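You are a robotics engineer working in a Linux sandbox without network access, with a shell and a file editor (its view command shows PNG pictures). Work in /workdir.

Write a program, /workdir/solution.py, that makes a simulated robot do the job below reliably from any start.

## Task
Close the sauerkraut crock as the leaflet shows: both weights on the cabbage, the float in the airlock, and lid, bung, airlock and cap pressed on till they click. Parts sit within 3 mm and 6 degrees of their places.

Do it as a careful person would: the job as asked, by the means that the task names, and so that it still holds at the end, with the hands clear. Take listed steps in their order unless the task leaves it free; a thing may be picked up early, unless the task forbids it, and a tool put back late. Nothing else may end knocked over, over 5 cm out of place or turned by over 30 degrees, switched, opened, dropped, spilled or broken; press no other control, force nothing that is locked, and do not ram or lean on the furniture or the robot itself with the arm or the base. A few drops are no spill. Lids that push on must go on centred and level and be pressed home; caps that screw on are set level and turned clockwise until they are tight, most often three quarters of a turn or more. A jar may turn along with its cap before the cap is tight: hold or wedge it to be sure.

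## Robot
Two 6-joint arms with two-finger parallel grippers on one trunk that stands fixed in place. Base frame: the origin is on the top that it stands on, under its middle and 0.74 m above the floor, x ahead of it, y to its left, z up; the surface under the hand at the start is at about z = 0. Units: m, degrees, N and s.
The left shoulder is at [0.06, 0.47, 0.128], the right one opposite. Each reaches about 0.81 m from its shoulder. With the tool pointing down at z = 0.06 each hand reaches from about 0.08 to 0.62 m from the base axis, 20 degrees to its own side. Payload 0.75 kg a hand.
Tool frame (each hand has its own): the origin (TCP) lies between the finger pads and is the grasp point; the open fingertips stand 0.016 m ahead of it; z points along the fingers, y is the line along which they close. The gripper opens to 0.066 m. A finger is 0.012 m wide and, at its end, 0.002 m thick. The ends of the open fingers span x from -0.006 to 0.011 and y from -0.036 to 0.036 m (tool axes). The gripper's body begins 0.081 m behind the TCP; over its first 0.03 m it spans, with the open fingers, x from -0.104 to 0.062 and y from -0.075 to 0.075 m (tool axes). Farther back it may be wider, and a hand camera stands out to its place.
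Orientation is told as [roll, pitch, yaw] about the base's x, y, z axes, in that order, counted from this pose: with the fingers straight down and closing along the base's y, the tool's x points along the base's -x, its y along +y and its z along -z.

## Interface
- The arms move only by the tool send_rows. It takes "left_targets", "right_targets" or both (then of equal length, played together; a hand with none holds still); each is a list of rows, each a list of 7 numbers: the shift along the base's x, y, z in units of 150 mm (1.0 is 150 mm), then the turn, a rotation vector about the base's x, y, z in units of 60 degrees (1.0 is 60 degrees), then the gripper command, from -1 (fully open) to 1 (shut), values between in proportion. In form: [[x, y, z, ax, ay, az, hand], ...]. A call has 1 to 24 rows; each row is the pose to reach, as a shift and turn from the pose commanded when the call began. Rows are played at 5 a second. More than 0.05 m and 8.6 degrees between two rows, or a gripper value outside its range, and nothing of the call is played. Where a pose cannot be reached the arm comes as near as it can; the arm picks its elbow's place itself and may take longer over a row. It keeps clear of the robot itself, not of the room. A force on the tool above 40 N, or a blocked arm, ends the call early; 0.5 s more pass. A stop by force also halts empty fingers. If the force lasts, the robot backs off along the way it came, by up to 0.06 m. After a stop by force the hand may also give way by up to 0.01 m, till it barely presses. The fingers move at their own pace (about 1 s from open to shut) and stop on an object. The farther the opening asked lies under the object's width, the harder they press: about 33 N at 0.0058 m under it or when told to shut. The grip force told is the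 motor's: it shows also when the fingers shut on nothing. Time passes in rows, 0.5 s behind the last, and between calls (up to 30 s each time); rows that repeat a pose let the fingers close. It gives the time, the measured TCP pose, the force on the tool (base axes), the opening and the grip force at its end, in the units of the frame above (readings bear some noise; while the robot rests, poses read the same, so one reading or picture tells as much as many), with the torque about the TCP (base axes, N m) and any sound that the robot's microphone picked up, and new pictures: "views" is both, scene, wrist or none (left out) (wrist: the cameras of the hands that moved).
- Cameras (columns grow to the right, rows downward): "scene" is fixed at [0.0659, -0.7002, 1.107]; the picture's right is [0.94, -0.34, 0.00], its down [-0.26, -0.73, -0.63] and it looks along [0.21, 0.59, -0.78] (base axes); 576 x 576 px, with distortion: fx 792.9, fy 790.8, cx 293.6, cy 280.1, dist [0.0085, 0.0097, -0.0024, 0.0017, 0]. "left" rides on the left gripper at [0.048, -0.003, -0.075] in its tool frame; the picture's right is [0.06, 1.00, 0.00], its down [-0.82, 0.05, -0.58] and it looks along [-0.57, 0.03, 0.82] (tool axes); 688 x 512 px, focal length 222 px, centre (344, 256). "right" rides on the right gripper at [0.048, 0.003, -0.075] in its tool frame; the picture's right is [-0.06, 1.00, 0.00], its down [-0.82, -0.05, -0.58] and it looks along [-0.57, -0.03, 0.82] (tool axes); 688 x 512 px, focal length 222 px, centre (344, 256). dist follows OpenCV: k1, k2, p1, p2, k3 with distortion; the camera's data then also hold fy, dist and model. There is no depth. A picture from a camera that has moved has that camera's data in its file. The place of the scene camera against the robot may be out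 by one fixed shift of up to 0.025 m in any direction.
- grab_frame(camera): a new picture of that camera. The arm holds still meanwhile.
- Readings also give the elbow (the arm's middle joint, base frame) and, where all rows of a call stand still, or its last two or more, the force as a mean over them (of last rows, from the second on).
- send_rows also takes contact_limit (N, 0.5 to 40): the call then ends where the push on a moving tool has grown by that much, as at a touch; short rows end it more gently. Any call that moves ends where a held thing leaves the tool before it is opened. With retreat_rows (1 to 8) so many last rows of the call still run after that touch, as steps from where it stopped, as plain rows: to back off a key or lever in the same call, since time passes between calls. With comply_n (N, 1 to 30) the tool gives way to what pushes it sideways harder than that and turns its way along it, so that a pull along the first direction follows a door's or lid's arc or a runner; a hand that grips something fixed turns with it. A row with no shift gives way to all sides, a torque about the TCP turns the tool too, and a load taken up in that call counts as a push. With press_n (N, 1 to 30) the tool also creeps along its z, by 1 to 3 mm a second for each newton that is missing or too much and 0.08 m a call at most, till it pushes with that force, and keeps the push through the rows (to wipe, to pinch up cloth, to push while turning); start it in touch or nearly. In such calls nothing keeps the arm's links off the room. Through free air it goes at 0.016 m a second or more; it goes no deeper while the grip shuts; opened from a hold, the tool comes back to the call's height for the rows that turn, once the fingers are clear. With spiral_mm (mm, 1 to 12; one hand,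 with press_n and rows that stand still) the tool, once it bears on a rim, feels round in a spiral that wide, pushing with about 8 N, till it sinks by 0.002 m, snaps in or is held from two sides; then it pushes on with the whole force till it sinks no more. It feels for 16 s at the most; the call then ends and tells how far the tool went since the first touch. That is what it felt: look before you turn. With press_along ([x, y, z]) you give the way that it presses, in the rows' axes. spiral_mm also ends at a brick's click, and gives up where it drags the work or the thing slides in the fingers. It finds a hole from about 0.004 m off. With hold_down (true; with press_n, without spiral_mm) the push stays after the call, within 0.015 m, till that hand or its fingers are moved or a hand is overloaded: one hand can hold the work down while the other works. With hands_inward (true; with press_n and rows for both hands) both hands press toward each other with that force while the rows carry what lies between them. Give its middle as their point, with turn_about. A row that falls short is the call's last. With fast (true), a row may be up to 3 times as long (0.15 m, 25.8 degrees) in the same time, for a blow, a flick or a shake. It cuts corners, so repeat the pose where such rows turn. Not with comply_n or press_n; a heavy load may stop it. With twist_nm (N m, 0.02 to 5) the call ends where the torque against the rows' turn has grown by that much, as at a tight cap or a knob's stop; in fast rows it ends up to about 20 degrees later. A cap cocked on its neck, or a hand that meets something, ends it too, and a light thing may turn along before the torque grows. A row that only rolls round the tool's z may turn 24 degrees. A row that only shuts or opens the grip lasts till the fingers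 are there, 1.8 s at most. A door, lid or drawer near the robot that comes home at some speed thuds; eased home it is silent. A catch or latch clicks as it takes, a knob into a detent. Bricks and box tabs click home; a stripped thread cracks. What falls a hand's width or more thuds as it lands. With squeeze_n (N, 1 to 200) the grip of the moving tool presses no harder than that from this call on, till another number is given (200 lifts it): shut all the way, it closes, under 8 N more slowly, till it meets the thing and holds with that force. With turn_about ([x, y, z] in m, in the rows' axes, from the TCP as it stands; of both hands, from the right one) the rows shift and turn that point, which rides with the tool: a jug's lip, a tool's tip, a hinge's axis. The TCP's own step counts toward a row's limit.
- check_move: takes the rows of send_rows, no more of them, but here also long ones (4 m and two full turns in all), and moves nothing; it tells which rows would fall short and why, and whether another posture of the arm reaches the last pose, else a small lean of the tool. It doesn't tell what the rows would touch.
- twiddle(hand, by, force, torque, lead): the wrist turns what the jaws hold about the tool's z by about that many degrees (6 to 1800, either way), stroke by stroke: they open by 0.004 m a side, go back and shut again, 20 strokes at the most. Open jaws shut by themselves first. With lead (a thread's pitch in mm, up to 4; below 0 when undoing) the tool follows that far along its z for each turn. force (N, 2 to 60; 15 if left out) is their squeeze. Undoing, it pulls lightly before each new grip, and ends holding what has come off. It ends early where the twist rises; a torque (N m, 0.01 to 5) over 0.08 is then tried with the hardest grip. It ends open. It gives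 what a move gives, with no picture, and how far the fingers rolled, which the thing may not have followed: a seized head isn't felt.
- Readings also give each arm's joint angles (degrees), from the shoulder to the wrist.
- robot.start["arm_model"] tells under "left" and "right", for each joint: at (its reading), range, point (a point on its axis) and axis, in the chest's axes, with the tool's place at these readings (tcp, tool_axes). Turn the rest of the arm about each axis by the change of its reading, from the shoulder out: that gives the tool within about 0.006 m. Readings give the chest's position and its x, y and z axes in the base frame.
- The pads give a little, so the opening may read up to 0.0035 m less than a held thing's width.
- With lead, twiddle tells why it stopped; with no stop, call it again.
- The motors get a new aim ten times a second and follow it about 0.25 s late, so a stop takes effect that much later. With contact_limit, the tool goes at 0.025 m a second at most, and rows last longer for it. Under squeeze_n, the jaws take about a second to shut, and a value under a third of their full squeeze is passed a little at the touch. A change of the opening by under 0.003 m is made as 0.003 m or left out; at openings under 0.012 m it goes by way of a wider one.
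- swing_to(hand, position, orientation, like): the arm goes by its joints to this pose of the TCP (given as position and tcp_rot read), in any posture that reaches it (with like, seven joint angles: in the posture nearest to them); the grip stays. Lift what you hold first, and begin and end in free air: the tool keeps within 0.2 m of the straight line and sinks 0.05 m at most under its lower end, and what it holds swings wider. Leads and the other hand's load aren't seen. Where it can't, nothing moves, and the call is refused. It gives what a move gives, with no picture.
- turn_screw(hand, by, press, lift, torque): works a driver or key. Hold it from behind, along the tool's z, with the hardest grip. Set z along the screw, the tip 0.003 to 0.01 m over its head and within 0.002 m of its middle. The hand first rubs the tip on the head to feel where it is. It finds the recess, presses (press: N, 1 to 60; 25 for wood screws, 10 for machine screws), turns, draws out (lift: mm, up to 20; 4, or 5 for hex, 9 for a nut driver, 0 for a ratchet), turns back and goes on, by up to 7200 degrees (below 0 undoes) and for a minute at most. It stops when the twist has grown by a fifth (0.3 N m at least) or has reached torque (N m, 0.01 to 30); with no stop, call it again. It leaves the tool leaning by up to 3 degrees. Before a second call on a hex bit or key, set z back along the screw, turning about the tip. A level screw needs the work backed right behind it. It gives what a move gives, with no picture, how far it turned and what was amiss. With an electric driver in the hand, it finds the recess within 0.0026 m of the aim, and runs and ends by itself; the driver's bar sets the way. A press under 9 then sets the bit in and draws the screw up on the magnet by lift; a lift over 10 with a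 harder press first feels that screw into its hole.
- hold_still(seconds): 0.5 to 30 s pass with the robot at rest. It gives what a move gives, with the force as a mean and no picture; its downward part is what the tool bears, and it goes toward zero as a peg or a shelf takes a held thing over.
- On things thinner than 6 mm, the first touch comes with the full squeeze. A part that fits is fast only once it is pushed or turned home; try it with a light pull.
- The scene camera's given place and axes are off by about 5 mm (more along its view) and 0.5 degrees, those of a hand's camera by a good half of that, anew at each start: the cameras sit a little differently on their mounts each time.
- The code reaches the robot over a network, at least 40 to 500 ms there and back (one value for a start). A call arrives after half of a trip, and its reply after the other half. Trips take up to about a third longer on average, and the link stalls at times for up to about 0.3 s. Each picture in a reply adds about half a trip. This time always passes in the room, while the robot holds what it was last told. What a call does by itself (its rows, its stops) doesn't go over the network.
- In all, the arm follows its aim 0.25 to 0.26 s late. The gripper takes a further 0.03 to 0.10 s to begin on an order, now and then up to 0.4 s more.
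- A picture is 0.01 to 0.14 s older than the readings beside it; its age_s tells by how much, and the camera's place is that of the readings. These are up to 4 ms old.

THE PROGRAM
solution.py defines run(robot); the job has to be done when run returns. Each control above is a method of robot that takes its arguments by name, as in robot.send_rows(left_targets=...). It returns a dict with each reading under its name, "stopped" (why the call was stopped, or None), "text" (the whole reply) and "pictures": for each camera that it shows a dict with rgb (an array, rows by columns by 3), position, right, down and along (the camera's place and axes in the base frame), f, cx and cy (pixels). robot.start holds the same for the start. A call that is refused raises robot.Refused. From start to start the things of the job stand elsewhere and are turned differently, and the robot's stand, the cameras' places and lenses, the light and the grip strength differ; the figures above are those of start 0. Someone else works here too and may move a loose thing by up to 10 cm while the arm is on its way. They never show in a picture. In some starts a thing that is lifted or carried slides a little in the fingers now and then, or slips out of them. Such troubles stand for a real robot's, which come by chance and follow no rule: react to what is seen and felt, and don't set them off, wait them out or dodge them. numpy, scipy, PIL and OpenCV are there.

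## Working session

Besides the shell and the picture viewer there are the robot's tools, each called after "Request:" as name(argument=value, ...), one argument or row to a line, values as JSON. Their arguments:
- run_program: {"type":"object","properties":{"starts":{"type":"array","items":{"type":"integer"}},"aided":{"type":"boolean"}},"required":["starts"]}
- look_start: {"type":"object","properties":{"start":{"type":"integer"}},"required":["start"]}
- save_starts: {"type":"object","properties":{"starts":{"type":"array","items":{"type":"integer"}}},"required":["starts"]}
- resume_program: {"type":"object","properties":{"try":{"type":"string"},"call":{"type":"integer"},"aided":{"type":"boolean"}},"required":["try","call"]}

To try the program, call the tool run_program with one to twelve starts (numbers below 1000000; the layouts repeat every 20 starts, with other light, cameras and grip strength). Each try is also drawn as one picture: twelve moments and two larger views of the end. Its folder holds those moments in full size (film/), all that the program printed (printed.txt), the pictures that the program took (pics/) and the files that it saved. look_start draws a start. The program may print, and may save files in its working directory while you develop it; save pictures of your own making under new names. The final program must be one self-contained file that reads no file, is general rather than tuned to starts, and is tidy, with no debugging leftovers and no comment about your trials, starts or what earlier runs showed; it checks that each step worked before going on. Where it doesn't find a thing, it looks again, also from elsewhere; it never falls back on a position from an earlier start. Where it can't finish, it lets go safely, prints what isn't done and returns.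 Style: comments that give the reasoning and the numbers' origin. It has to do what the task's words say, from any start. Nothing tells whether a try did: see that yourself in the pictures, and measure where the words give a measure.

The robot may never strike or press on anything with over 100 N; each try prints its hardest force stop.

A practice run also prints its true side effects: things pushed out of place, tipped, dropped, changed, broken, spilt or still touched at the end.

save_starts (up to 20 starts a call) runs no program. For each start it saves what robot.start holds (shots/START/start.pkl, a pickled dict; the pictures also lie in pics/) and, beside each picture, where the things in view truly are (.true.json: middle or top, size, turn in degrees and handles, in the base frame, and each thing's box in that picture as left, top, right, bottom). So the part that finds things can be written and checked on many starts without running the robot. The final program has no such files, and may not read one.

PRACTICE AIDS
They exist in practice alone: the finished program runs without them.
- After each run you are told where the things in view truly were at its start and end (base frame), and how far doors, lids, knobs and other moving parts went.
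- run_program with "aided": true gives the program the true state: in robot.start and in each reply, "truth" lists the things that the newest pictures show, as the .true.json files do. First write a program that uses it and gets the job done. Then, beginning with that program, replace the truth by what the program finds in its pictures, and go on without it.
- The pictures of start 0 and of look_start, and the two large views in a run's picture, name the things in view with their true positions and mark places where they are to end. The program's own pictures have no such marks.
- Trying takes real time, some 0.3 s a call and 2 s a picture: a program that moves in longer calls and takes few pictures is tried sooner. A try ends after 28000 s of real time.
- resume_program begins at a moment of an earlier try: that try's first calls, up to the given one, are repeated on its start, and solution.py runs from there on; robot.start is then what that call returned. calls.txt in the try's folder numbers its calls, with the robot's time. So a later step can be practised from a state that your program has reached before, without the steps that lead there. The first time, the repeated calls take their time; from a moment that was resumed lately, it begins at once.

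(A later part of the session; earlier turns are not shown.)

View /workdir/tmp/sc0.png

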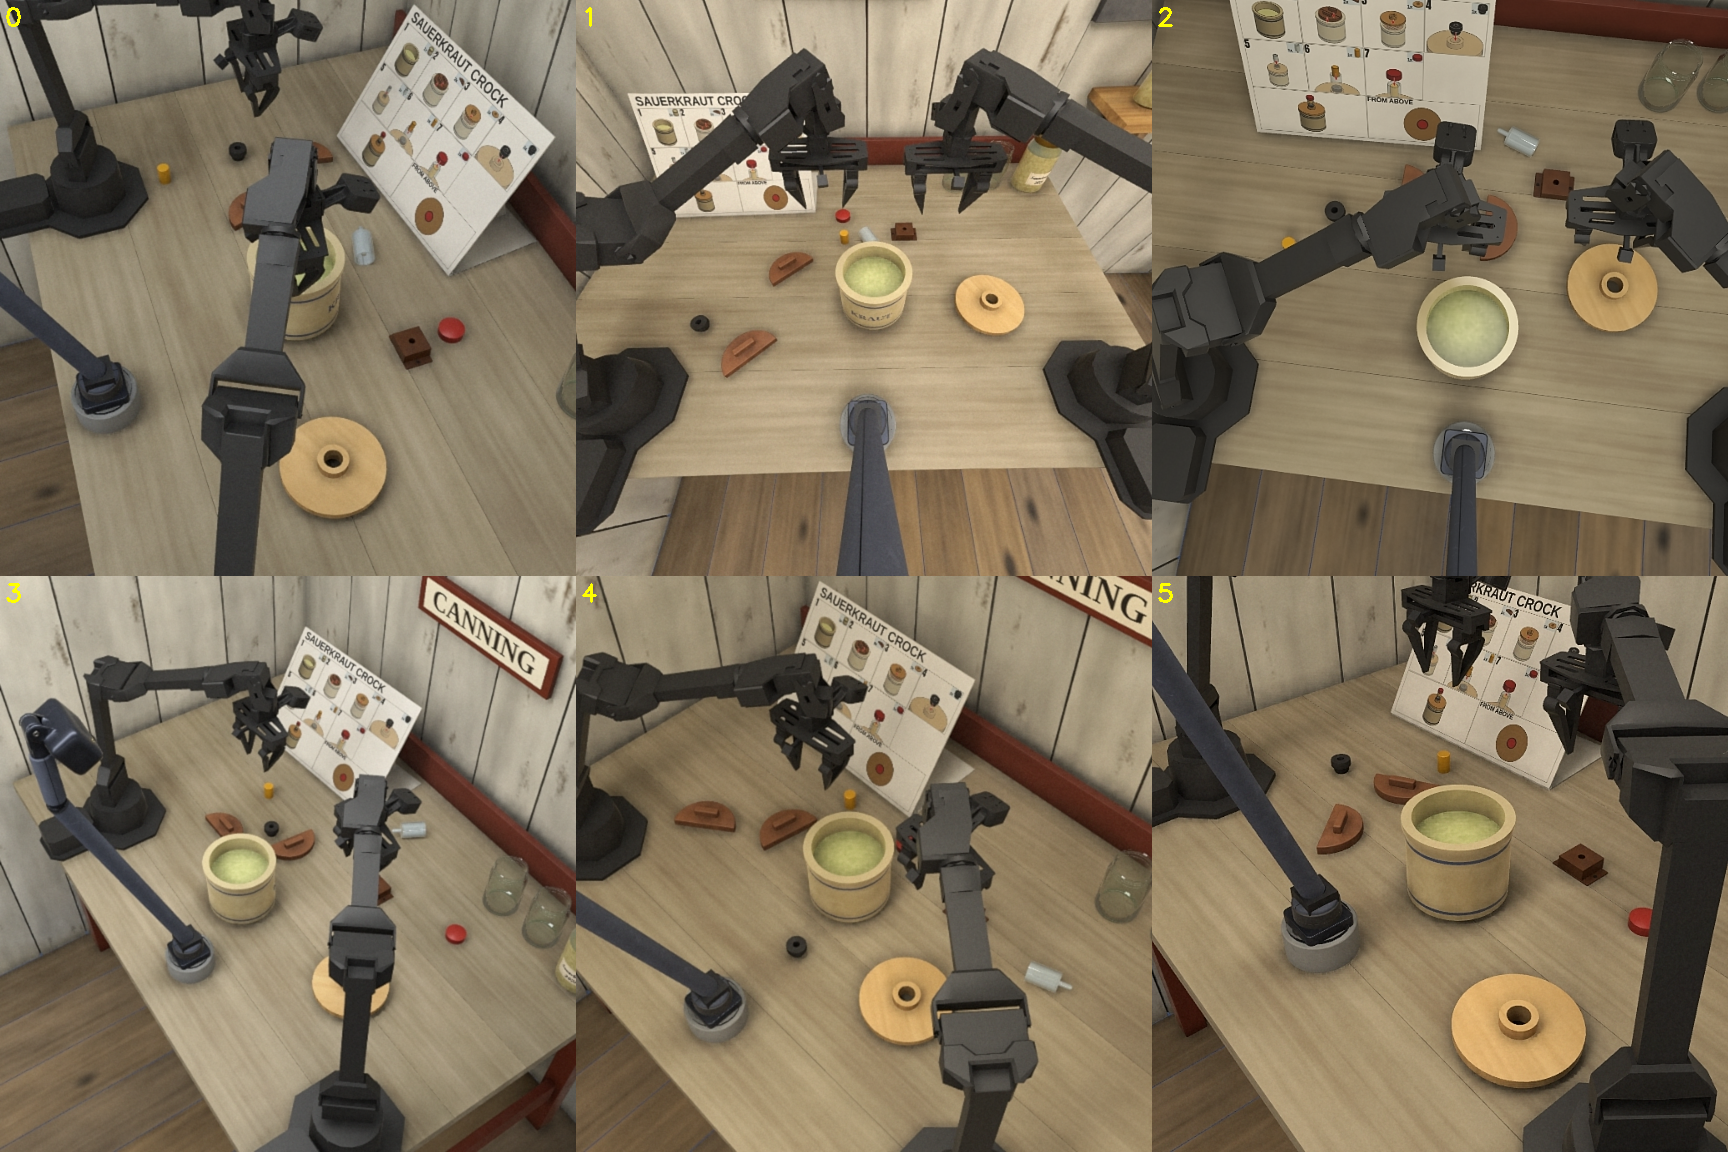

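View /workdir/tmp/sc6.png

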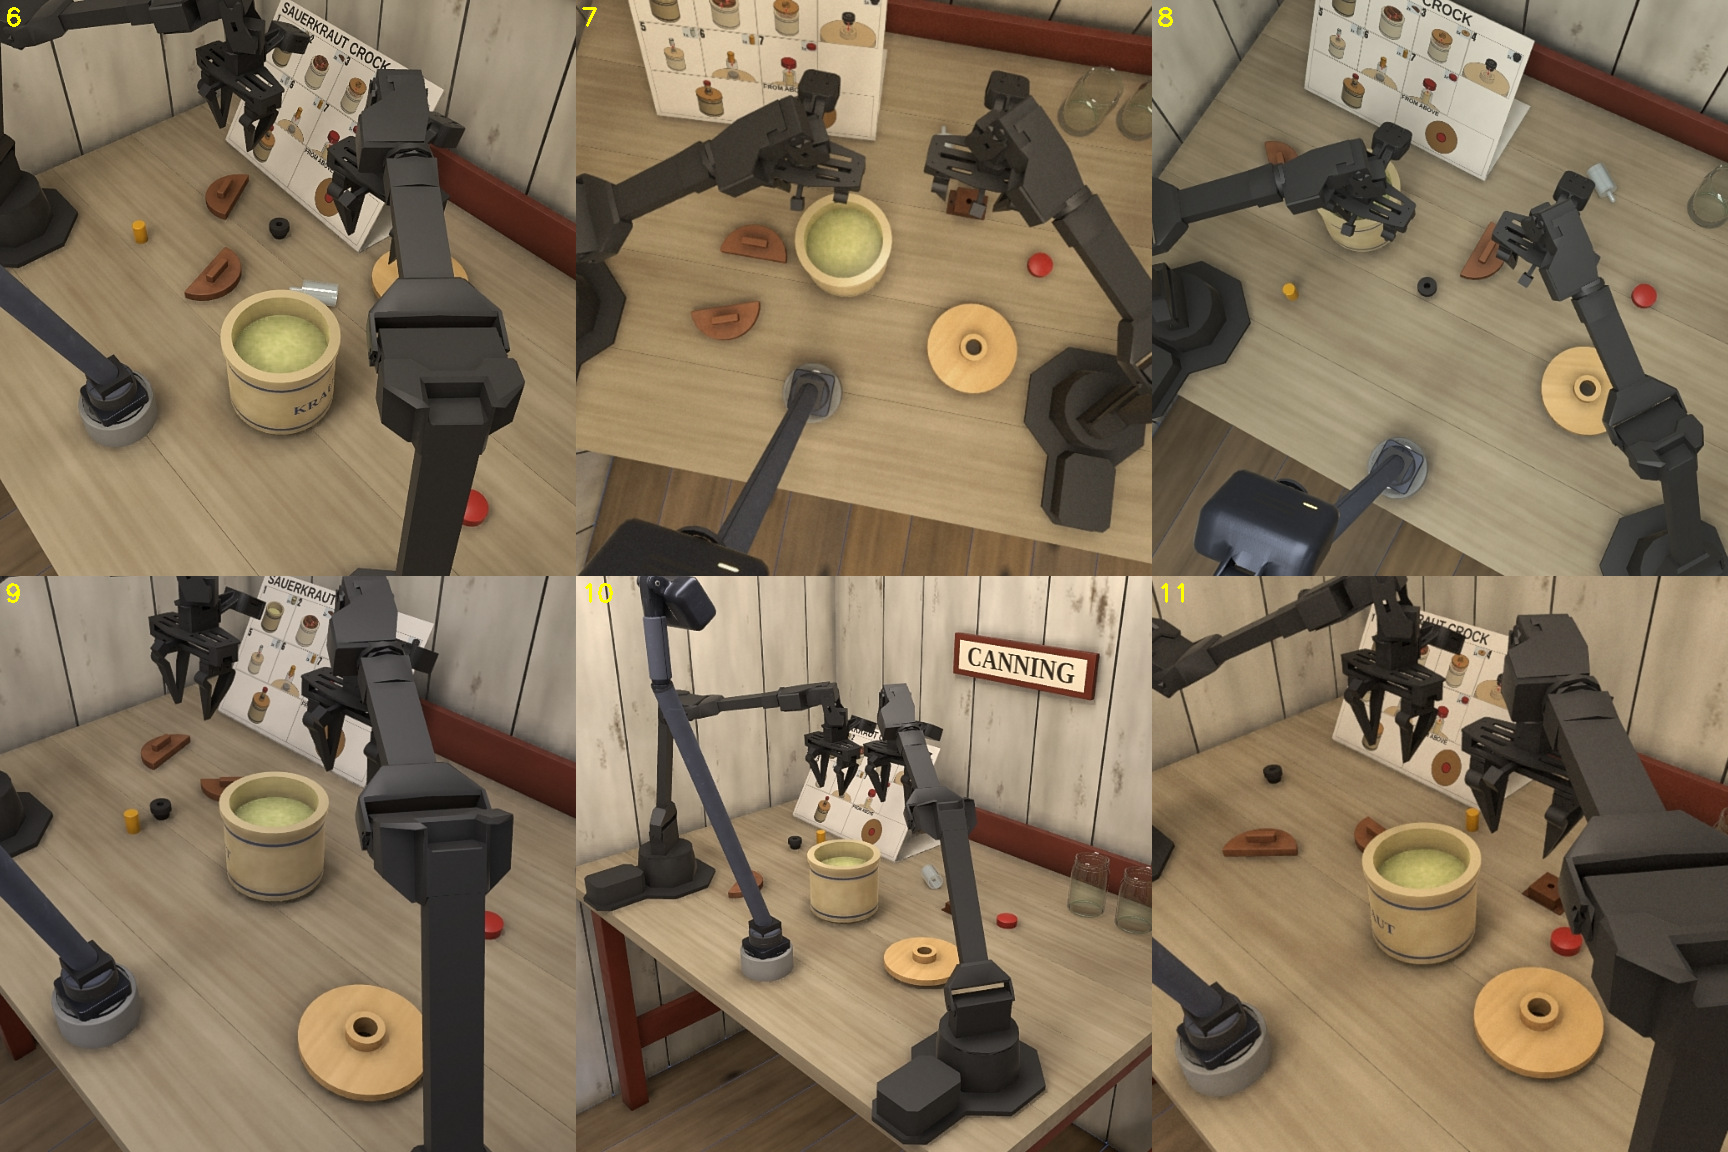

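View /workdir/tmp/sc12.png

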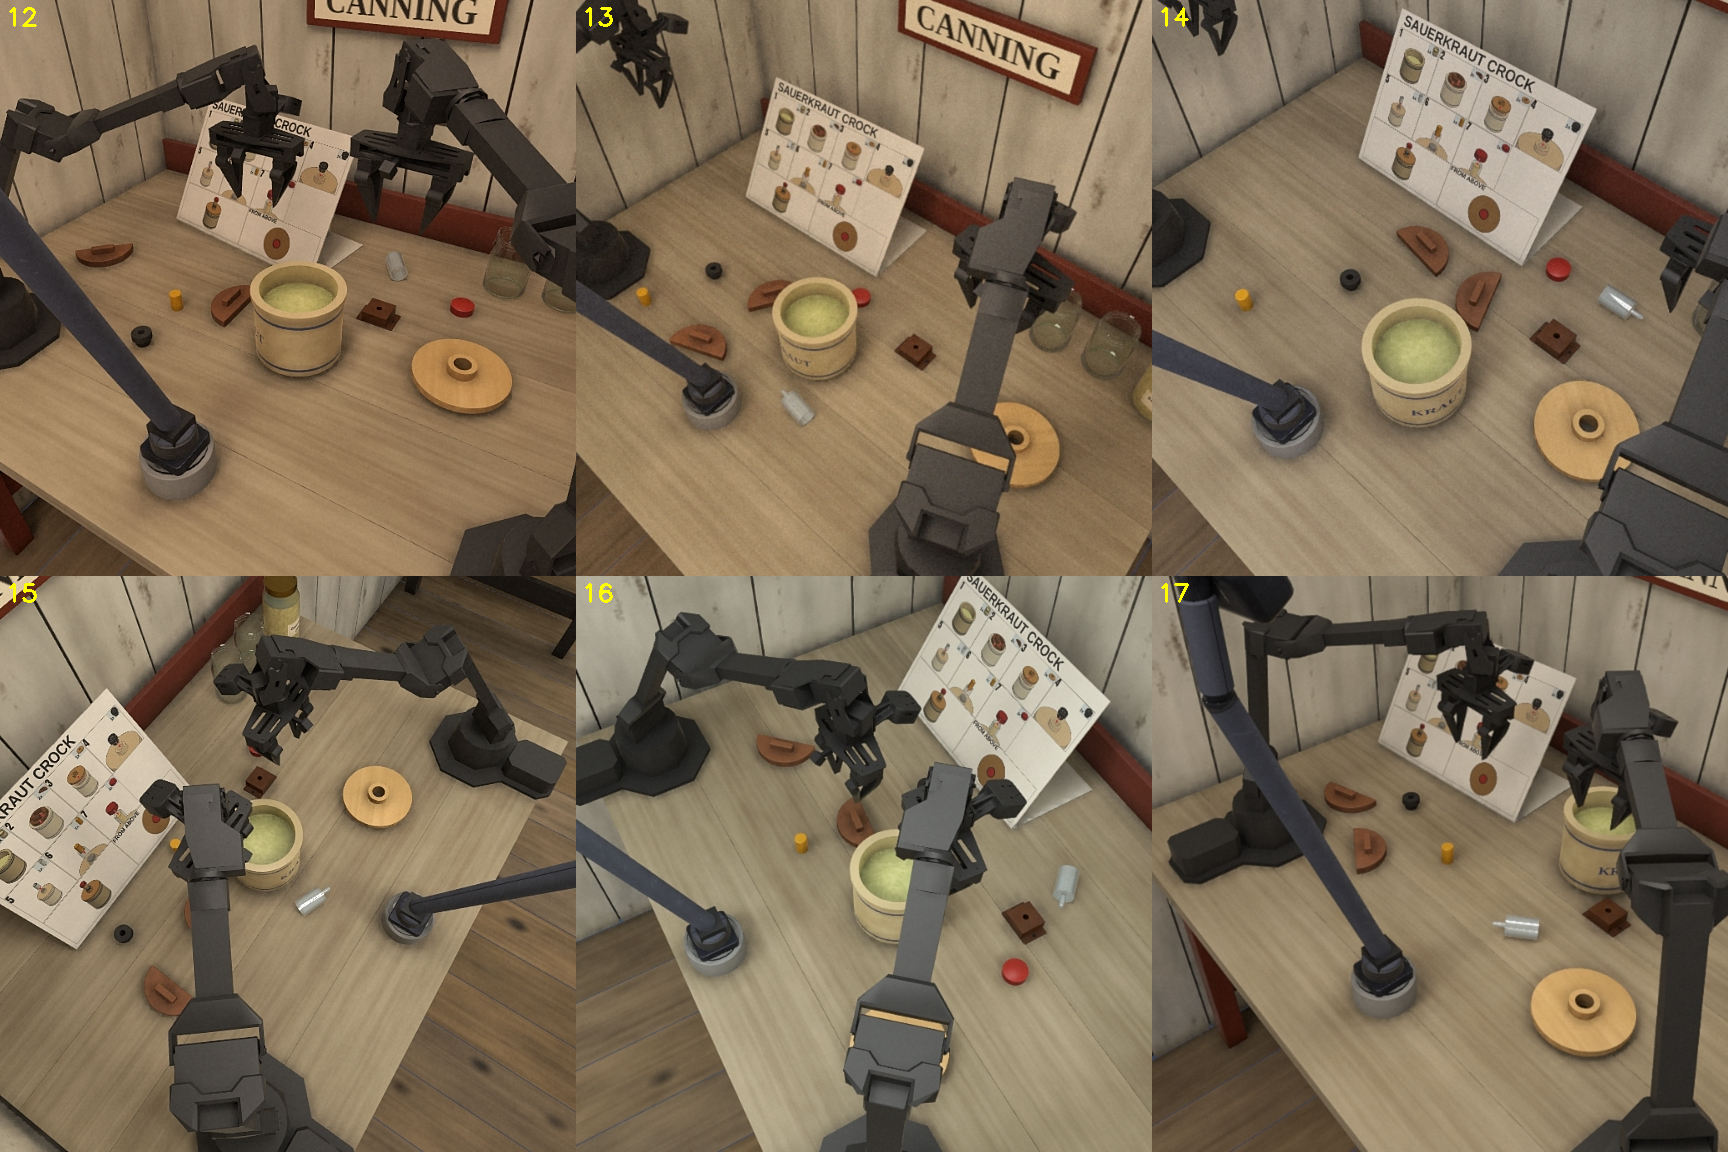

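```bash
cd /workdir; python3 -c "
import json,pickle
for s in range(20):
    th={}
    for c in ['scene','left','right']:
        for t in json.load(open(f'shots/{s}/pics/000_{c}.true.json'))['things']:
            k=(t['name'],tuple(t['centre']))
            th.setdefault(k,[t,''])[1]+=c[0]
    d=pickle.load(open(f'shots/{s}/start.pkl','rb'))
    print('---',s,d['left_position'],d['right_position'],d['pictures']['scene']['position'])
    for k,(t,c) in sorted(th.items()):
        print('  ',t['name'],t['centre'],t['size'],int(t['yaw']),t['tilt'],c)
"
```

```text
--- 0 [0.3531, 0.3372, 0.2606] [0.286, -0.0323, 0.2574] [ 0.0659 -0.7002  1.107 ]
   airlock cap [0.568, -0.052, 0.008] [0.044, 0.044, 0.016] -35 0 slr
   airlock cup [0.5, 0.171, 0.019] [0.037, 0.037, 0.077] 73 90 slr
   airlock float [0.205, 0.469, 0.018] [0.023, 0.023, 0.036] -35 0 slr
   crock lid [0.29, -0.219, 0.018] [0.156, 0.156, 0.036] 116 0 slr
   crock weight [0.341, 0.34, 0.016] [0.123, 0.06, 0.031] 21 0 slr
   crock weight [0.481, 0.448, 0.016] [0.123, 0.06, 0.031] -11 0 slr
   leaflet [0.69, 0.277, 0.133] [0.42, 0.193, 0.265] -84 0 slr
   rubber bung [0.361, 0.486, 0.013] [0.036, 0.036, 0.026] -116 0 slr
   sauerkraut crock [0.341, 0.085, 0.068] [0.156, 0.156, 0.135] 61 0 slr
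--- 1 [0.3437, 0.0793, 0.2576] [0.3243, -0.139, 0.2593] [-0.0737 -0.0019  0.6319]
   airlock cap [0.56, 0.063, 0.008] [0.044, 0.044, 0.016] 166 0 slr
   airlock cup [0.452, -0.017, 0.019] [0.037, 0.037, 0.077] -152 90 slr
   airlock float [0.467, 0.056, 0.018] [0.023, 0.023, 0.036] 6 0 slr
   crock lid [0.255, -0.289, 0.018] [0.156, 0.156, 0.036] 30 0 slr
   crock weight [0.158, 0.263, 0.016] [0.123, 0.06, 0.031] -49 0 slr
   crock weight [0.381, 0.202, 0.016] [0.123, 0.06, 0.031] -50 0 slr
   rubber bung [0.213, 0.371, 0.013] [0.036, 0.036, 0.026] -44 0 slr
   sauerkraut crock [0.27, -0.017, 0.068] [0.156, 0.156, 0.135] -96 0 slr
--- 2 [0.2794, 0.0733, 0.2798] [0.3166, -0.1558, 0.2591] [0.0486 0.0344 1.1   ]
   airlock cap [0.527, -0.308, 0.008] [0.044, 0.044, 0.016] 157 0 slr
   airlock cup [0.569, -0.031, 0.019] [0.037, 0.037, 0.077] 68 90 slr
   airlock float [0.315, 0.347, 0.018] [0.023, 0.023, 0.036] -90 0 slr
   crock lid [0.31, -0.225, 0.018] [0.156, 0.156, 0.036] -150 0 slr
   crock weight [0.394, -0.021, 0.016] [0.123, 0.06, 0.031] 180 0 slr
   crock weight [0.434, 0.137, 0.016] [0.123, 0.06, 0.031] 179 0 slr
   leaflet [0.633, 0.245, 0.133] [0.42, 0.193, 0.265] -88 0 slr
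   rubber bung [0.388, 0.278, 0.013] [0.036, 0.036, 0.026] -162 0 slr
   sauerkraut crock [0.193, 0.019, 0.068] [0.156, 0.156, 0.135] 139 0 slr
--- 3 [0.299, 0.1896, 0.2929] [0.3236, -0.1411, 0.259] [-0.3155 -0.8972  1.432 ]
   airlock cap [0.508, -0.253, 0.008] [0.044, 0.044, 0.016] -171 0 slr
   airlock cup [0.608, 0.036, 0.019] [0.037, 0.037, 0.077] 151 90 slr
   airlock float [0.403, 0.334, 0.018] [0.023, 0.023, 0.036] 122 0 slr
   crock lid [0.243, -0.232, 0.018] [0.156, 0.156, 0.036] 137 0 slr
   crock weight [0.26, 0.29, 0.016] [0.123, 0.06, 0.031] -89 0 slr
   crock weight [0.357, 0.145, 0.016] [0.123, 0.06, 0.031] 175 0 slr
   leaflet [0.633, 0.354, 0.133] [0.42, 0.193, 0.265] -85 0 slr
   mason jar [0.65, -0.24, 0.063] [0.08, 0.076, 0.125] -99 0 slr
   rubber bung [0.34, 0.221, 0.013] [0.036, 0.036, 0.026] 10 0 slr
   sauerkraut crock [0.178, 0.088, 0.068] [0.156, 0.156, 0.135] 77 0 slr
--- 4 [0.335, 0.1122, 0.2584] [0.2937, -0.196, 0.2599] [-0.2447 -0.5959  1.2258]
   airlock cap [0.481, 0.024, 0.008] [0.044, 0.044, 0.016] 81 0 slr
   airlock cup [0.434, -0.35, 0.019] [0.037, 0.037, 0.077] -71 90 slr
   airlock float [0.476, 0.177, 0.018] [0.023, 0.023, 0.036] 129 0 slr
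   crock lid [0.236, -0.205, 0.018] [0.156, 0.156, 0.036] -124 0 slr
   crock weight [0.255, 0.352, 0.016] [0.123, 0.06, 0.031] -55 0 slr
   crock weight [0.343, 0.228, 0.016] [0.123, 0.06, 0.031] -10 0 slr
   leaflet [0.635, 0.276, 0.133] [0.42, 0.193, 0.265] -91 0 slr
   mason jar [0.65, -0.34, 0.063] [0.08, 0.076, 0.125] -99 0 slr
   rubber bung [0.174, -0.002, 0.013] [0.036, 0.036, 0.026] 107 0 slr
   sauerkraut crock [0.33, 0.027, 0.068] [0.156, 0.156, 0.135] 93 0 slr
--- 5 [0.3257, 0.138, 0.2589] [0.3136, -0.1618, 0.2592] [-0.2916 -0.6222  0.7035]
   airlock cap [0.365, -0.251, 0.008] [0.044, 0.044, 0.016] 169 0 slr
   airlock cup [0.353, 0.095, 0.019] [0.037, 0.037, 0.077] 88 90 slr
   airlock float [0.412, 0.247, 0.018] [0.023, 0.023, 0.036] 37 0 slr
   crock lid [0.1, -0.273, 0.018] [0.156, 0.156, 0.036] -104 0 slr
   crock weight [0.163, 0.198, 0.016] [0.123, 0.06, 0.031] -136 0 slr
   crock weight [0.303, 0.23, 0.016] [0.123, 0.06, 0.031] 121 0 slr
   leaflet [0.585, 0.292, 0.133] [0.42, 0.193, 0.265] -84 0 slr
   mason jar [0.6, -0.29, 0.063] [0.08, 0.076, 0.125] -99 0 slr
   mason jar [0.612, -0.4, 0.063] [0.08, 0.076, 0.125] -88 0 slr
   rubber bung [0.266, 0.367, 0.013] [0.036, 0.036, 0.026] -29 0 slr
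   sauerkraut crock [0.214, -0.028, 0.068] [0.156, 0.156, 0.135] 102 0 slr
--- 6 [0.3261, 0.136, 0.2589] [0.3169, -0.1557, 0.2593] [-0.1605 -0.5384  0.8363]
   airlock cap [0.262, -0.404, 0.008] [0.044, 0.044, 0.016] 9 0 slr
   airlock cup [0.351, -0.008, 0.019] [0.037, 0.037, 0.077] 129 90 slr
   airlock float [0.216, 0.296, 0.018] [0.023, 0.023, 0.036] -71 0 slr
   crock lid [0.504, -0.1, 0.018] [0.156, 0.156, 0.036] -88 0 slr
   crock weight [0.262, 0.123, 0.016] [0.123, 0.06, 0.031] -159 0 slr
   crock weight [0.396, 0.298, 0.016] [0.123, 0.06, 0.031] 32 0 slr
   leaflet [0.591, 0.225, 0.133] [0.42, 0.193, 0.265] -93 0 slr
   mason jar [0.6, -0.39, 0.063] [0.08, 0.076, 0.125] -99 0 slr
   rubber bung [0.41, 0.147, 0.013] [0.036, 0.036, 0.026] 26 0 slr
   sauerkraut crock [0.197, -0.115, 0.068] [0.156, 0.156, 0.135] 8 0 slr
--- 7 [0.286, 0.0412, 0.2585] [0.3037, -0.1816, 0.2905] [ 0.0173 -0.0952  1.0667]
   airlock cap [0.3, -0.357, 0.008] [0.044, 0.044, 0.016] 121 0 slr
   airlock cup [0.49, -0.147, 0.019] [0.037, 0.037, 0.077] 9 90 slr
   airlock float [0.313, 0.348, 0.018] [0.023, 0.023, 0.036] 78 0 slr
   crock lid [0.127, -0.258, 0.018] [0.156, 0.156, 0.036] 152 0 slr
   crock weight [0.091, 0.176, 0.016] [0.123, 0.06, 0.031] 110 0 slr
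   crock weight [0.247, 0.158, 0.016] [0.123, 0.06, 0.031] -89 0 slr
   leaflet [0.565, 0.197, 0.133] [0.42, 0.193, 0.265] -86 0 slr
   mason jar [0.6, -0.39, 0.063] [0.08, 0.076, 0.125] -99 0 slr
   rubber bung [0.404, 0.103, 0.013] [0.036, 0.036, 0.026] -37 0 slr
   sauerkraut crock [0.25, -0.009, 0.068] [0.156, 0.156, 0.135] 88 0 slr
--- 8 [0.2947, 0.1957, 0.2603] [0.3451, -0.0687, 0.2575] [-0.0524 -0.1296  1.3556]
   airlock cap [0.482, -0.25, 0.008] [0.044, 0.044, 0.016] -82 0 slr
   airlock cup [0.649, -0.094, 0.019] [0.037, 0.037, 0.077] -128 90 slr
   airlock float [0.186, 0.329, 0.018] [0.023, 0.023, 0.036] 172 0 slr
   crock lid [0.271, -0.227, 0.018] [0.156, 0.156, 0.036] 114 0 slr
   crock weight [0.404, 0.476, 0.016] [0.123, 0.06, 0.031] -137 0 slr
   crock weight [0.422, 0.037, 0.016] [0.123, 0.06, 0.031] 179 0 slr
   leaflet [0.661, 0.323, 0.133] [0.42, 0.193, 0.265] -92 0 slr
   rubber bung [0.31, 0.11, 0.013] [0.036, 0.036, 0.026] 156 0 slr
   sauerkraut crock [0.384, 0.288, 0.068] [0.156, 0.156, 0.135] 9 0 slr
--- 9 [0.3069, 0.1762, 0.259] [0.34, -0.0911, 0.2578] [-0.1939 -0.5679  0.7012]
   airlock cap [0.478, -0.235, 0.008] [0.044, 0.044, 0.016] -173 0 slr
   airlock cup [0.544, -0.005, 0.019] [0.037, 0.037, 0.077] 177 90 slr
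   airlock float [0.243, 0.302, 0.018] [0.023, 0.023, 0.036] 48 0 slr
   crock lid [0.205, -0.252, 0.018] [0.156, 0.156, 0.036] -166 0 slr
   crock weight [0.422, 0.485, 0.016] [0.123, 0.06, 0.031] 19 0 slr
   crock weight [0.433, 0.272, 0.016] [0.123, 0.06, 0.031] 138 0 slr
   rubber bung [0.3, 0.303, 0.013] [0.036, 0.036, 0.026] 153 0 slr
   sauerkraut crock [0.342, 0.058, 0.068] [0.156, 0.156, 0.135] -137 0 slr
--- 10 [0.3121, 0.1662, 0.2597] [0.2822, -0.0563, 0.2939] [-0.7456 -1.0867  0.8486]
   airlock cap [0.474, -0.21, 0.008] [0.044, 0.044, 0.016] 110 0 slr
   airlock cup [0.504, 0.038, 0.019] [0.037, 0.037, 0.077] 60 90 slr
   airlock float [0.459, 0.384, 0.018] [0.023, 0.023, 0.036] -153 0 slr
   crock lid [0.223, -0.205, 0.018] [0.156, 0.156, 0.036] -164 0 slr
   crock weight [0.175, 0.305, 0.016] [0.123, 0.06, 0.031] -144 0 slr
   crock weight [0.398, 0.267, 0.016] [0.123, 0.06, 0.031] 142 0 slr
   leaflet [0.615, 0.376, 0.133] [0.42, 0.193, 0.265] -91 0 slr
   rubber bung [0.395, 0.412, 0.013] [0.036, 0.036, 0.026] 153 0 slr
   sauerkraut crock [0.266, 0.075, 0.068] [0.156, 0.156, 0.135] 145 0 slr
--- 11 [0.3465, 0.0666, 0.2582] [0.3059, -0.1765, 0.2597] [-0.1449 -0.4845  0.6659]
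   airlock cap [0.424, -0.185, 0.008] [0.044, 0.044, 0.016] 15 0 slr
   airlock cup [0.681, -0.159, 0.019] [0.037, 0.037, 0.077] 68 90 slr
   airlock float [0.546, 0.096, 0.018] [0.023, 0.023, 0.036] 75 0 slr
   crock lid [0.286, -0.238, 0.018] [0.156, 0.156, 0.036] -178 0 slr
   crock weight [0.267, 0.32, 0.016] [0.123, 0.06, 0.031] -46 0 slr
   crock weight [0.397, 0.183, 0.016] [0.123, 0.06, 0.031] 85 0 slr
   rubber bung [0.402, 0.483, 0.013] [0.036, 0.036, 0.026] 152 0 slr
   sauerkraut crock [0.31, -0.018, 0.068] [0.156, 0.156, 0.135] -110 0 slr
--- 12 [0.3426, 0.0848, 0.2575] [0.3109, -0.169, 0.2961] [-0.319  -0.379   0.6702]
   airlock cap [0.54, -0.238, 0.008] [0.044, 0.044, 0.016] -66 0 slr
   airlock cup [0.604, -0.077, 0.019] [0.037, 0.037, 0.077] 32 90 slr
   airlock float [0.277, 0.24, 0.018] [0.023, 0.023, 0.036] 54 0 slr
   crock lid [0.359, -0.287, 0.018] [0.156, 0.156, 0.036] -162 0 slr
   crock weight [0.33, 0.489, 0.016] [0.123, 0.06, 0.031] 134 0 slr
   crock weight [0.334, 0.156, 0.016] [0.123, 0.06, 0.031] 1 0 slr
   leaflet [0.602, 0.244, 0.133] [0.42, 0.193, 0.265] -100 0 slr
   mason jar [0.65, -0.29, 0.063] [0.08, 0.076, 0.125] -99 0 slr
   rubber bung [0.168, 0.226, 0.013] [0.036, 0.036, 0.026] -88 0 slr
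   sauerkraut crock [0.292, -0.023, 0.068] [0.156, 0.156, 0.135] -146 0 slr
--- 13 [0.3002, 0.4703, 0.3238] [0.2577, -0.3884, 0.3698] [-0.2305 -0.5761  1.0159]
   airlock cap [0.372, -0.035, 0.008] [0.044, 0.044, 0.016] -136 0 slr
   airlock cup [0.095, -0.118, 0.019] [0.037, 0.037, 0.077] 83 90 slr
   airlock float [0.065, 0.306, 0.018] [0.023, 0.023, 0.036] -50 0 slr
   crock lid [0.298, -0.463, 0.018] [0.156, 0.156, 0.036] -44 0 slr
   crock weight [0.081, 0.132, 0.016] [0.123, 0.06, 0.031] -70 0 slr
   crock weight [0.258, 0.114, 0.016] [0.123, 0.06, 0.031] -30 0 slr
   leaflet [0.531, 0.193, 0.133] [0.42, 0.193, 0.265] -88 0 slr
   mason jar [0.55, -0.39, 0.063] [0.08, 0.076, 0.125] -99 0 slr
   rubber bung [0.211, 0.254, 0.013] [0.036, 0.036, 0.026] 100 0 slr
   sauerkraut crock [0.22, -0.06, 0.068] [0.156, 0.156, 0.135] -90 0 slr
--- 14 [0.2997, 0.4688, 0.3126] [0.3538, -0.3905, 0.3173] [-0.1281 -0.4322  0.9488]
   airlock cap [0.513, -0.126, 0.008] [0.044, 0.044, 0.016] -64 0 slr
   airlock cup [0.517, -0.256, 0.019] [0.037, 0.037, 0.077] -90 90 slr
   airlock float [0.092, 0.229, 0.018] [0.023, 0.023, 0.036] 139 0 slr
   canning jar [0.6, -0.62, 0.083] [0.092, 0.09, 0.165] -77 0 slr
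   crock lid [0.293, -0.337, 0.018] [0.156, 0.156, 0.036] 53 0 slr
   crock weight [0.366, -0.053, 0.016] [0.123, 0.06, 0.031] 20 0 slr
   crock weight [0.396, 0.081, 0.016] [0.123, 0.06, 0.031] -100 0 slr
   mason jar [0.6, -0.39, 0.063] [0.08, 0.076, 0.125] -99 0 slr
   mason jar [0.612, -0.5, 0.063] [0.08, 0.076, 0.125] -88 0 slr
   rubber bung [0.243, 0.126, 0.013] [0.036, 0.036, 0.026] 48 0 slr
   sauerkraut crock [0.182, -0.097, 0.068] [0.156, 0.156, 0.135] -19 0 slr
--- 15 [0.3114, 0.1685, 0.2596] [0.3452, -0.0685, 0.2577] [0.0552 0.3578 1.0054]
   airlock cap [0.498, -0.186, 0.008] [0.044, 0.044, 0.016] 134 0 slr
   airlock cup [0.182, 0.065, 0.019] [0.037, 0.037, 0.077] -112 90 slr
   airlock float [0.496, 0.128, 0.018] [0.023, 0.023, 0.036] -54 0 slr
   crock lid [0.192, -0.219, 0.018] [0.156, 0.156, 0.036] 115 0 slr
   crock weight [0.321, 0.39, 0.016] [0.123, 0.06, 0.031] -3 0 slr
   crock weight [0.372, 0.215, 0.016] [0.123, 0.06, 0.031] -60 0 slr
   leaflet [0.633, 0.208, 0.133] [0.42, 0.193, 0.265] -88 0 slr
   mason jar [0.65, -0.29, 0.063] [0.08, 0.076, 0.125] -99 0 slr
   rubber bung [0.466, 0.339, 0.013] [0.036, 0.036, 0.026] -65 0 slr
   sauerkraut crock [0.32, 0.044, 0.068] [0.156, 0.156, 0.135] -84 0 slr
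--- 16 [0.2859, 0.0409, 0.2575] [0.2946, -0.196, 0.2992] [-0.058  -0.6446  1.2113]
   airlock cap [0.421, -0.282, 0.008] [0.044, 0.044, 0.016] -17 0 slr
   airlock cup [0.586, -0.195, 0.019] [0.037, 0.037, 0.077] -137 90 slr
   airlock float [0.219, 0.12, 0.018] [0.023, 0.023, 0.036] 76 0 slr
   crock lid [0.182, -0.307, 0.018] [0.156, 0.156, 0.036] -76 0 slr
   crock weight [0.284, 0.344, 0.016] [0.123, 0.06, 0.031] 135 0 slr
   crock weight [0.326, 0.115, 0.016] [0.123, 0.06, 0.031] 81 0 slr
   leaflet [0.677, 0.177, 0.133] [0.42, 0.193, 0.265] -89 0 slr
   rubber bung [0.489, 0.121, 0.013] [0.036, 0.036, 0.026] -71 0 slr
   sauerkraut crock [0.308, -0.076, 0.068] [0.156, 0.156, 0.135] 48 0 slr
--- 17 [0.3124, 0.1669, 0.2595] [0.3377, -0.101, 0.2584] [-0.4024 -0.6501  0.9426]
   airlock cap [0.456, -0.19, 0.008] [0.044, 0.044, 0.016] -120 0 slr
   airlock cup [0.245, -0.034, 0.019] [0.037, 0.037, 0.077] 130 90 slr
   airlock float [0.277, 0.185, 0.018] [0.023, 0.023, 0.036] 140 0 slr
   crock lid [0.206, -0.224, 0.018] [0.156, 0.156, 0.036] -100 0 slr
   crock weight [0.178, 0.296, 0.016] [0.123, 0.06, 0.031] -121 0 slr
   crock weight [0.225, 0.461, 0.016] [0.123, 0.06, 0.031] 108 0 slr
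   leaflet [0.528, 0.406, 0.133] [0.42, 0.193, 0.265] -85 0 slr
   mason jar [0.6, -0.29, 0.063] [0.08, 0.076, 0.125] -99 0 slr
   rubber bung [0.325, 0.363, 0.013] [0.036, 0.036, 0.026] 177 0 slr
   sauerkraut crock [0.478, -0.013, 0.068] [0.156, 0.156, 0.135] -19 0 slr
--- 18 [0.327, 0.261, 0.2905] [0.3395, -0.0933, 0.2583] [0.1776 0.4175 1.0031]
   airlock cap [0.555, -0.124, 0.008] [0.044, 0.044, 0.016] 139 0 slr
   airlock cup [0.588, 0.031, 0.019] [0.037, 0.037, 0.077] 69 90 slr
   airlock float [0.511, 0.379, 0.018] [0.023, 0.023, 0.036] -77 0 slr
   crock lid [0.362, -0.13, 0.018] [0.156, 0.156, 0.036] 159 0 slr
   crock weight [0.188, 0.153, 0.016] [0.123, 0.06, 0.031] 126 0 slr
   crock weight [0.375, 0.315, 0.016] [0.123, 0.06, 0.031] 37 0 slr
   leaflet [0.68, 0.353, 0.133] [0.42, 0.193, 0.265] -85 0 slr
   mason jar [0.7, -0.24, 0.063] [0.08, 0.076, 0.125] -99 0 slr
   rubber bung [0.398, 0.465, 0.013] [0.036, 0.036, 0.026] -126 0 slr
   sauerkraut crock [0.414, 0.117, 0.068] [0.156, 0.156, 0.135] -14 0 slr
--- 19 [0.3453, 0.0748, 0.258] [0.3427, -0.2394, 0.2603] [ 0.0473 -0.524   0.8821]
   airlock cap [0.546, -0.35, 0.008] [0.044, 0.044, 0.016] -137 0 slr
   airlock cup [0.613, -0.219, 0.019] [0.037, 0.037, 0.077] 136 90 slr
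   airlock float [0.475, 0.044, 0.018] [0.023, 0.023, 0.036] 157 0 slr
   crock lid [0.332, -0.366, 0.018] [0.156, 0.156, 0.036] 175 0 slr
   crock weight [0.307, 0.186, 0.016] [0.123, 0.06, 0.031] 15 0 slr
   crock weight [0.318, 0.377, 0.016] [0.123, 0.06, 0.031] 97 0 slr
   leaflet [0.684, 0.18, 0.133] [0.42, 0.193, 0.265] -91 0 slr
   mason jar [0.7, -0.39, 0.063] [0.08, 0.076, 0.125] -99 0 slr
   rubber bung [0.512, 0.288, 0.013] [0.036, 0.036, 0.026] 81 0 slr
   sauerkraut crock [0.359, -0.086, 0.068] [0.156, 0.156, 0.135] 178 0 slr
```

Request:
look_start(
  start=14,
)

```text
time_s: 0.0
left_position: [0.2997, 0.4688, 0.3126]
left_tcp_rot: [0.0, 0.9, 0.0]
left_force: [0.1, 0.3, 1.0]
left_torque: [0.0, 0.02, 0.0]
left_finger_gap: 0.066
left_grasp_force: 0.1
left_joint angles: [0.3, -19.8, 0.0, 94.0, 0.0, 106.7, 0.3]
left_elbow: [0.014, 0.4701, 0.4298]
right_position: [0.3538, -0.3905, 0.3173]
right_tcp_rot: [-0.3, 1.1, 0.0]
right_force: [-0.1, 1.5, 0.5]
right_torque: [-0.01, -0.02, 0.04]
right_finger_gap: 0.066
right_grasp_force: 0.0
right_joint angles: [15.2, -7.4, 0.0, 81.1, 0.0, 107.4, 15.2]
right_elbow: [0.08, -0.4652, 0.4329]
chest position: [-0.0, -0.0, 0.1279]
chest axes: [[1.0, 0.0, 0.0], [0.0, 1.0, 0.0], [0.0, 0.0, 1.0]]
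pictures: runs/002_start14/pics/000_scene.png, runs/002_start14/pics/000_right.png, runs/002_start14/pics/000_left.png
```

```bash
cd /workdir; python3 -c "
import cv2, numpy as np
for g in range(0,20,4):
    rows=[]
    for i in range(g,g+4):
        ims=[cv2.imread(f'shots/{i}/pics/000_{c}.png')[::-1,::-1].copy() for c in ['left','right']]
        cv2.putText(ims[0],str(i),(5,25),0,0.8,(0,255,255),2)
        rows.append(np.hstack(ims))
    cv2.imwrite(f'tmp/wr{g}.png',np.vstack(rows))
"
```

```text
(no output)
```

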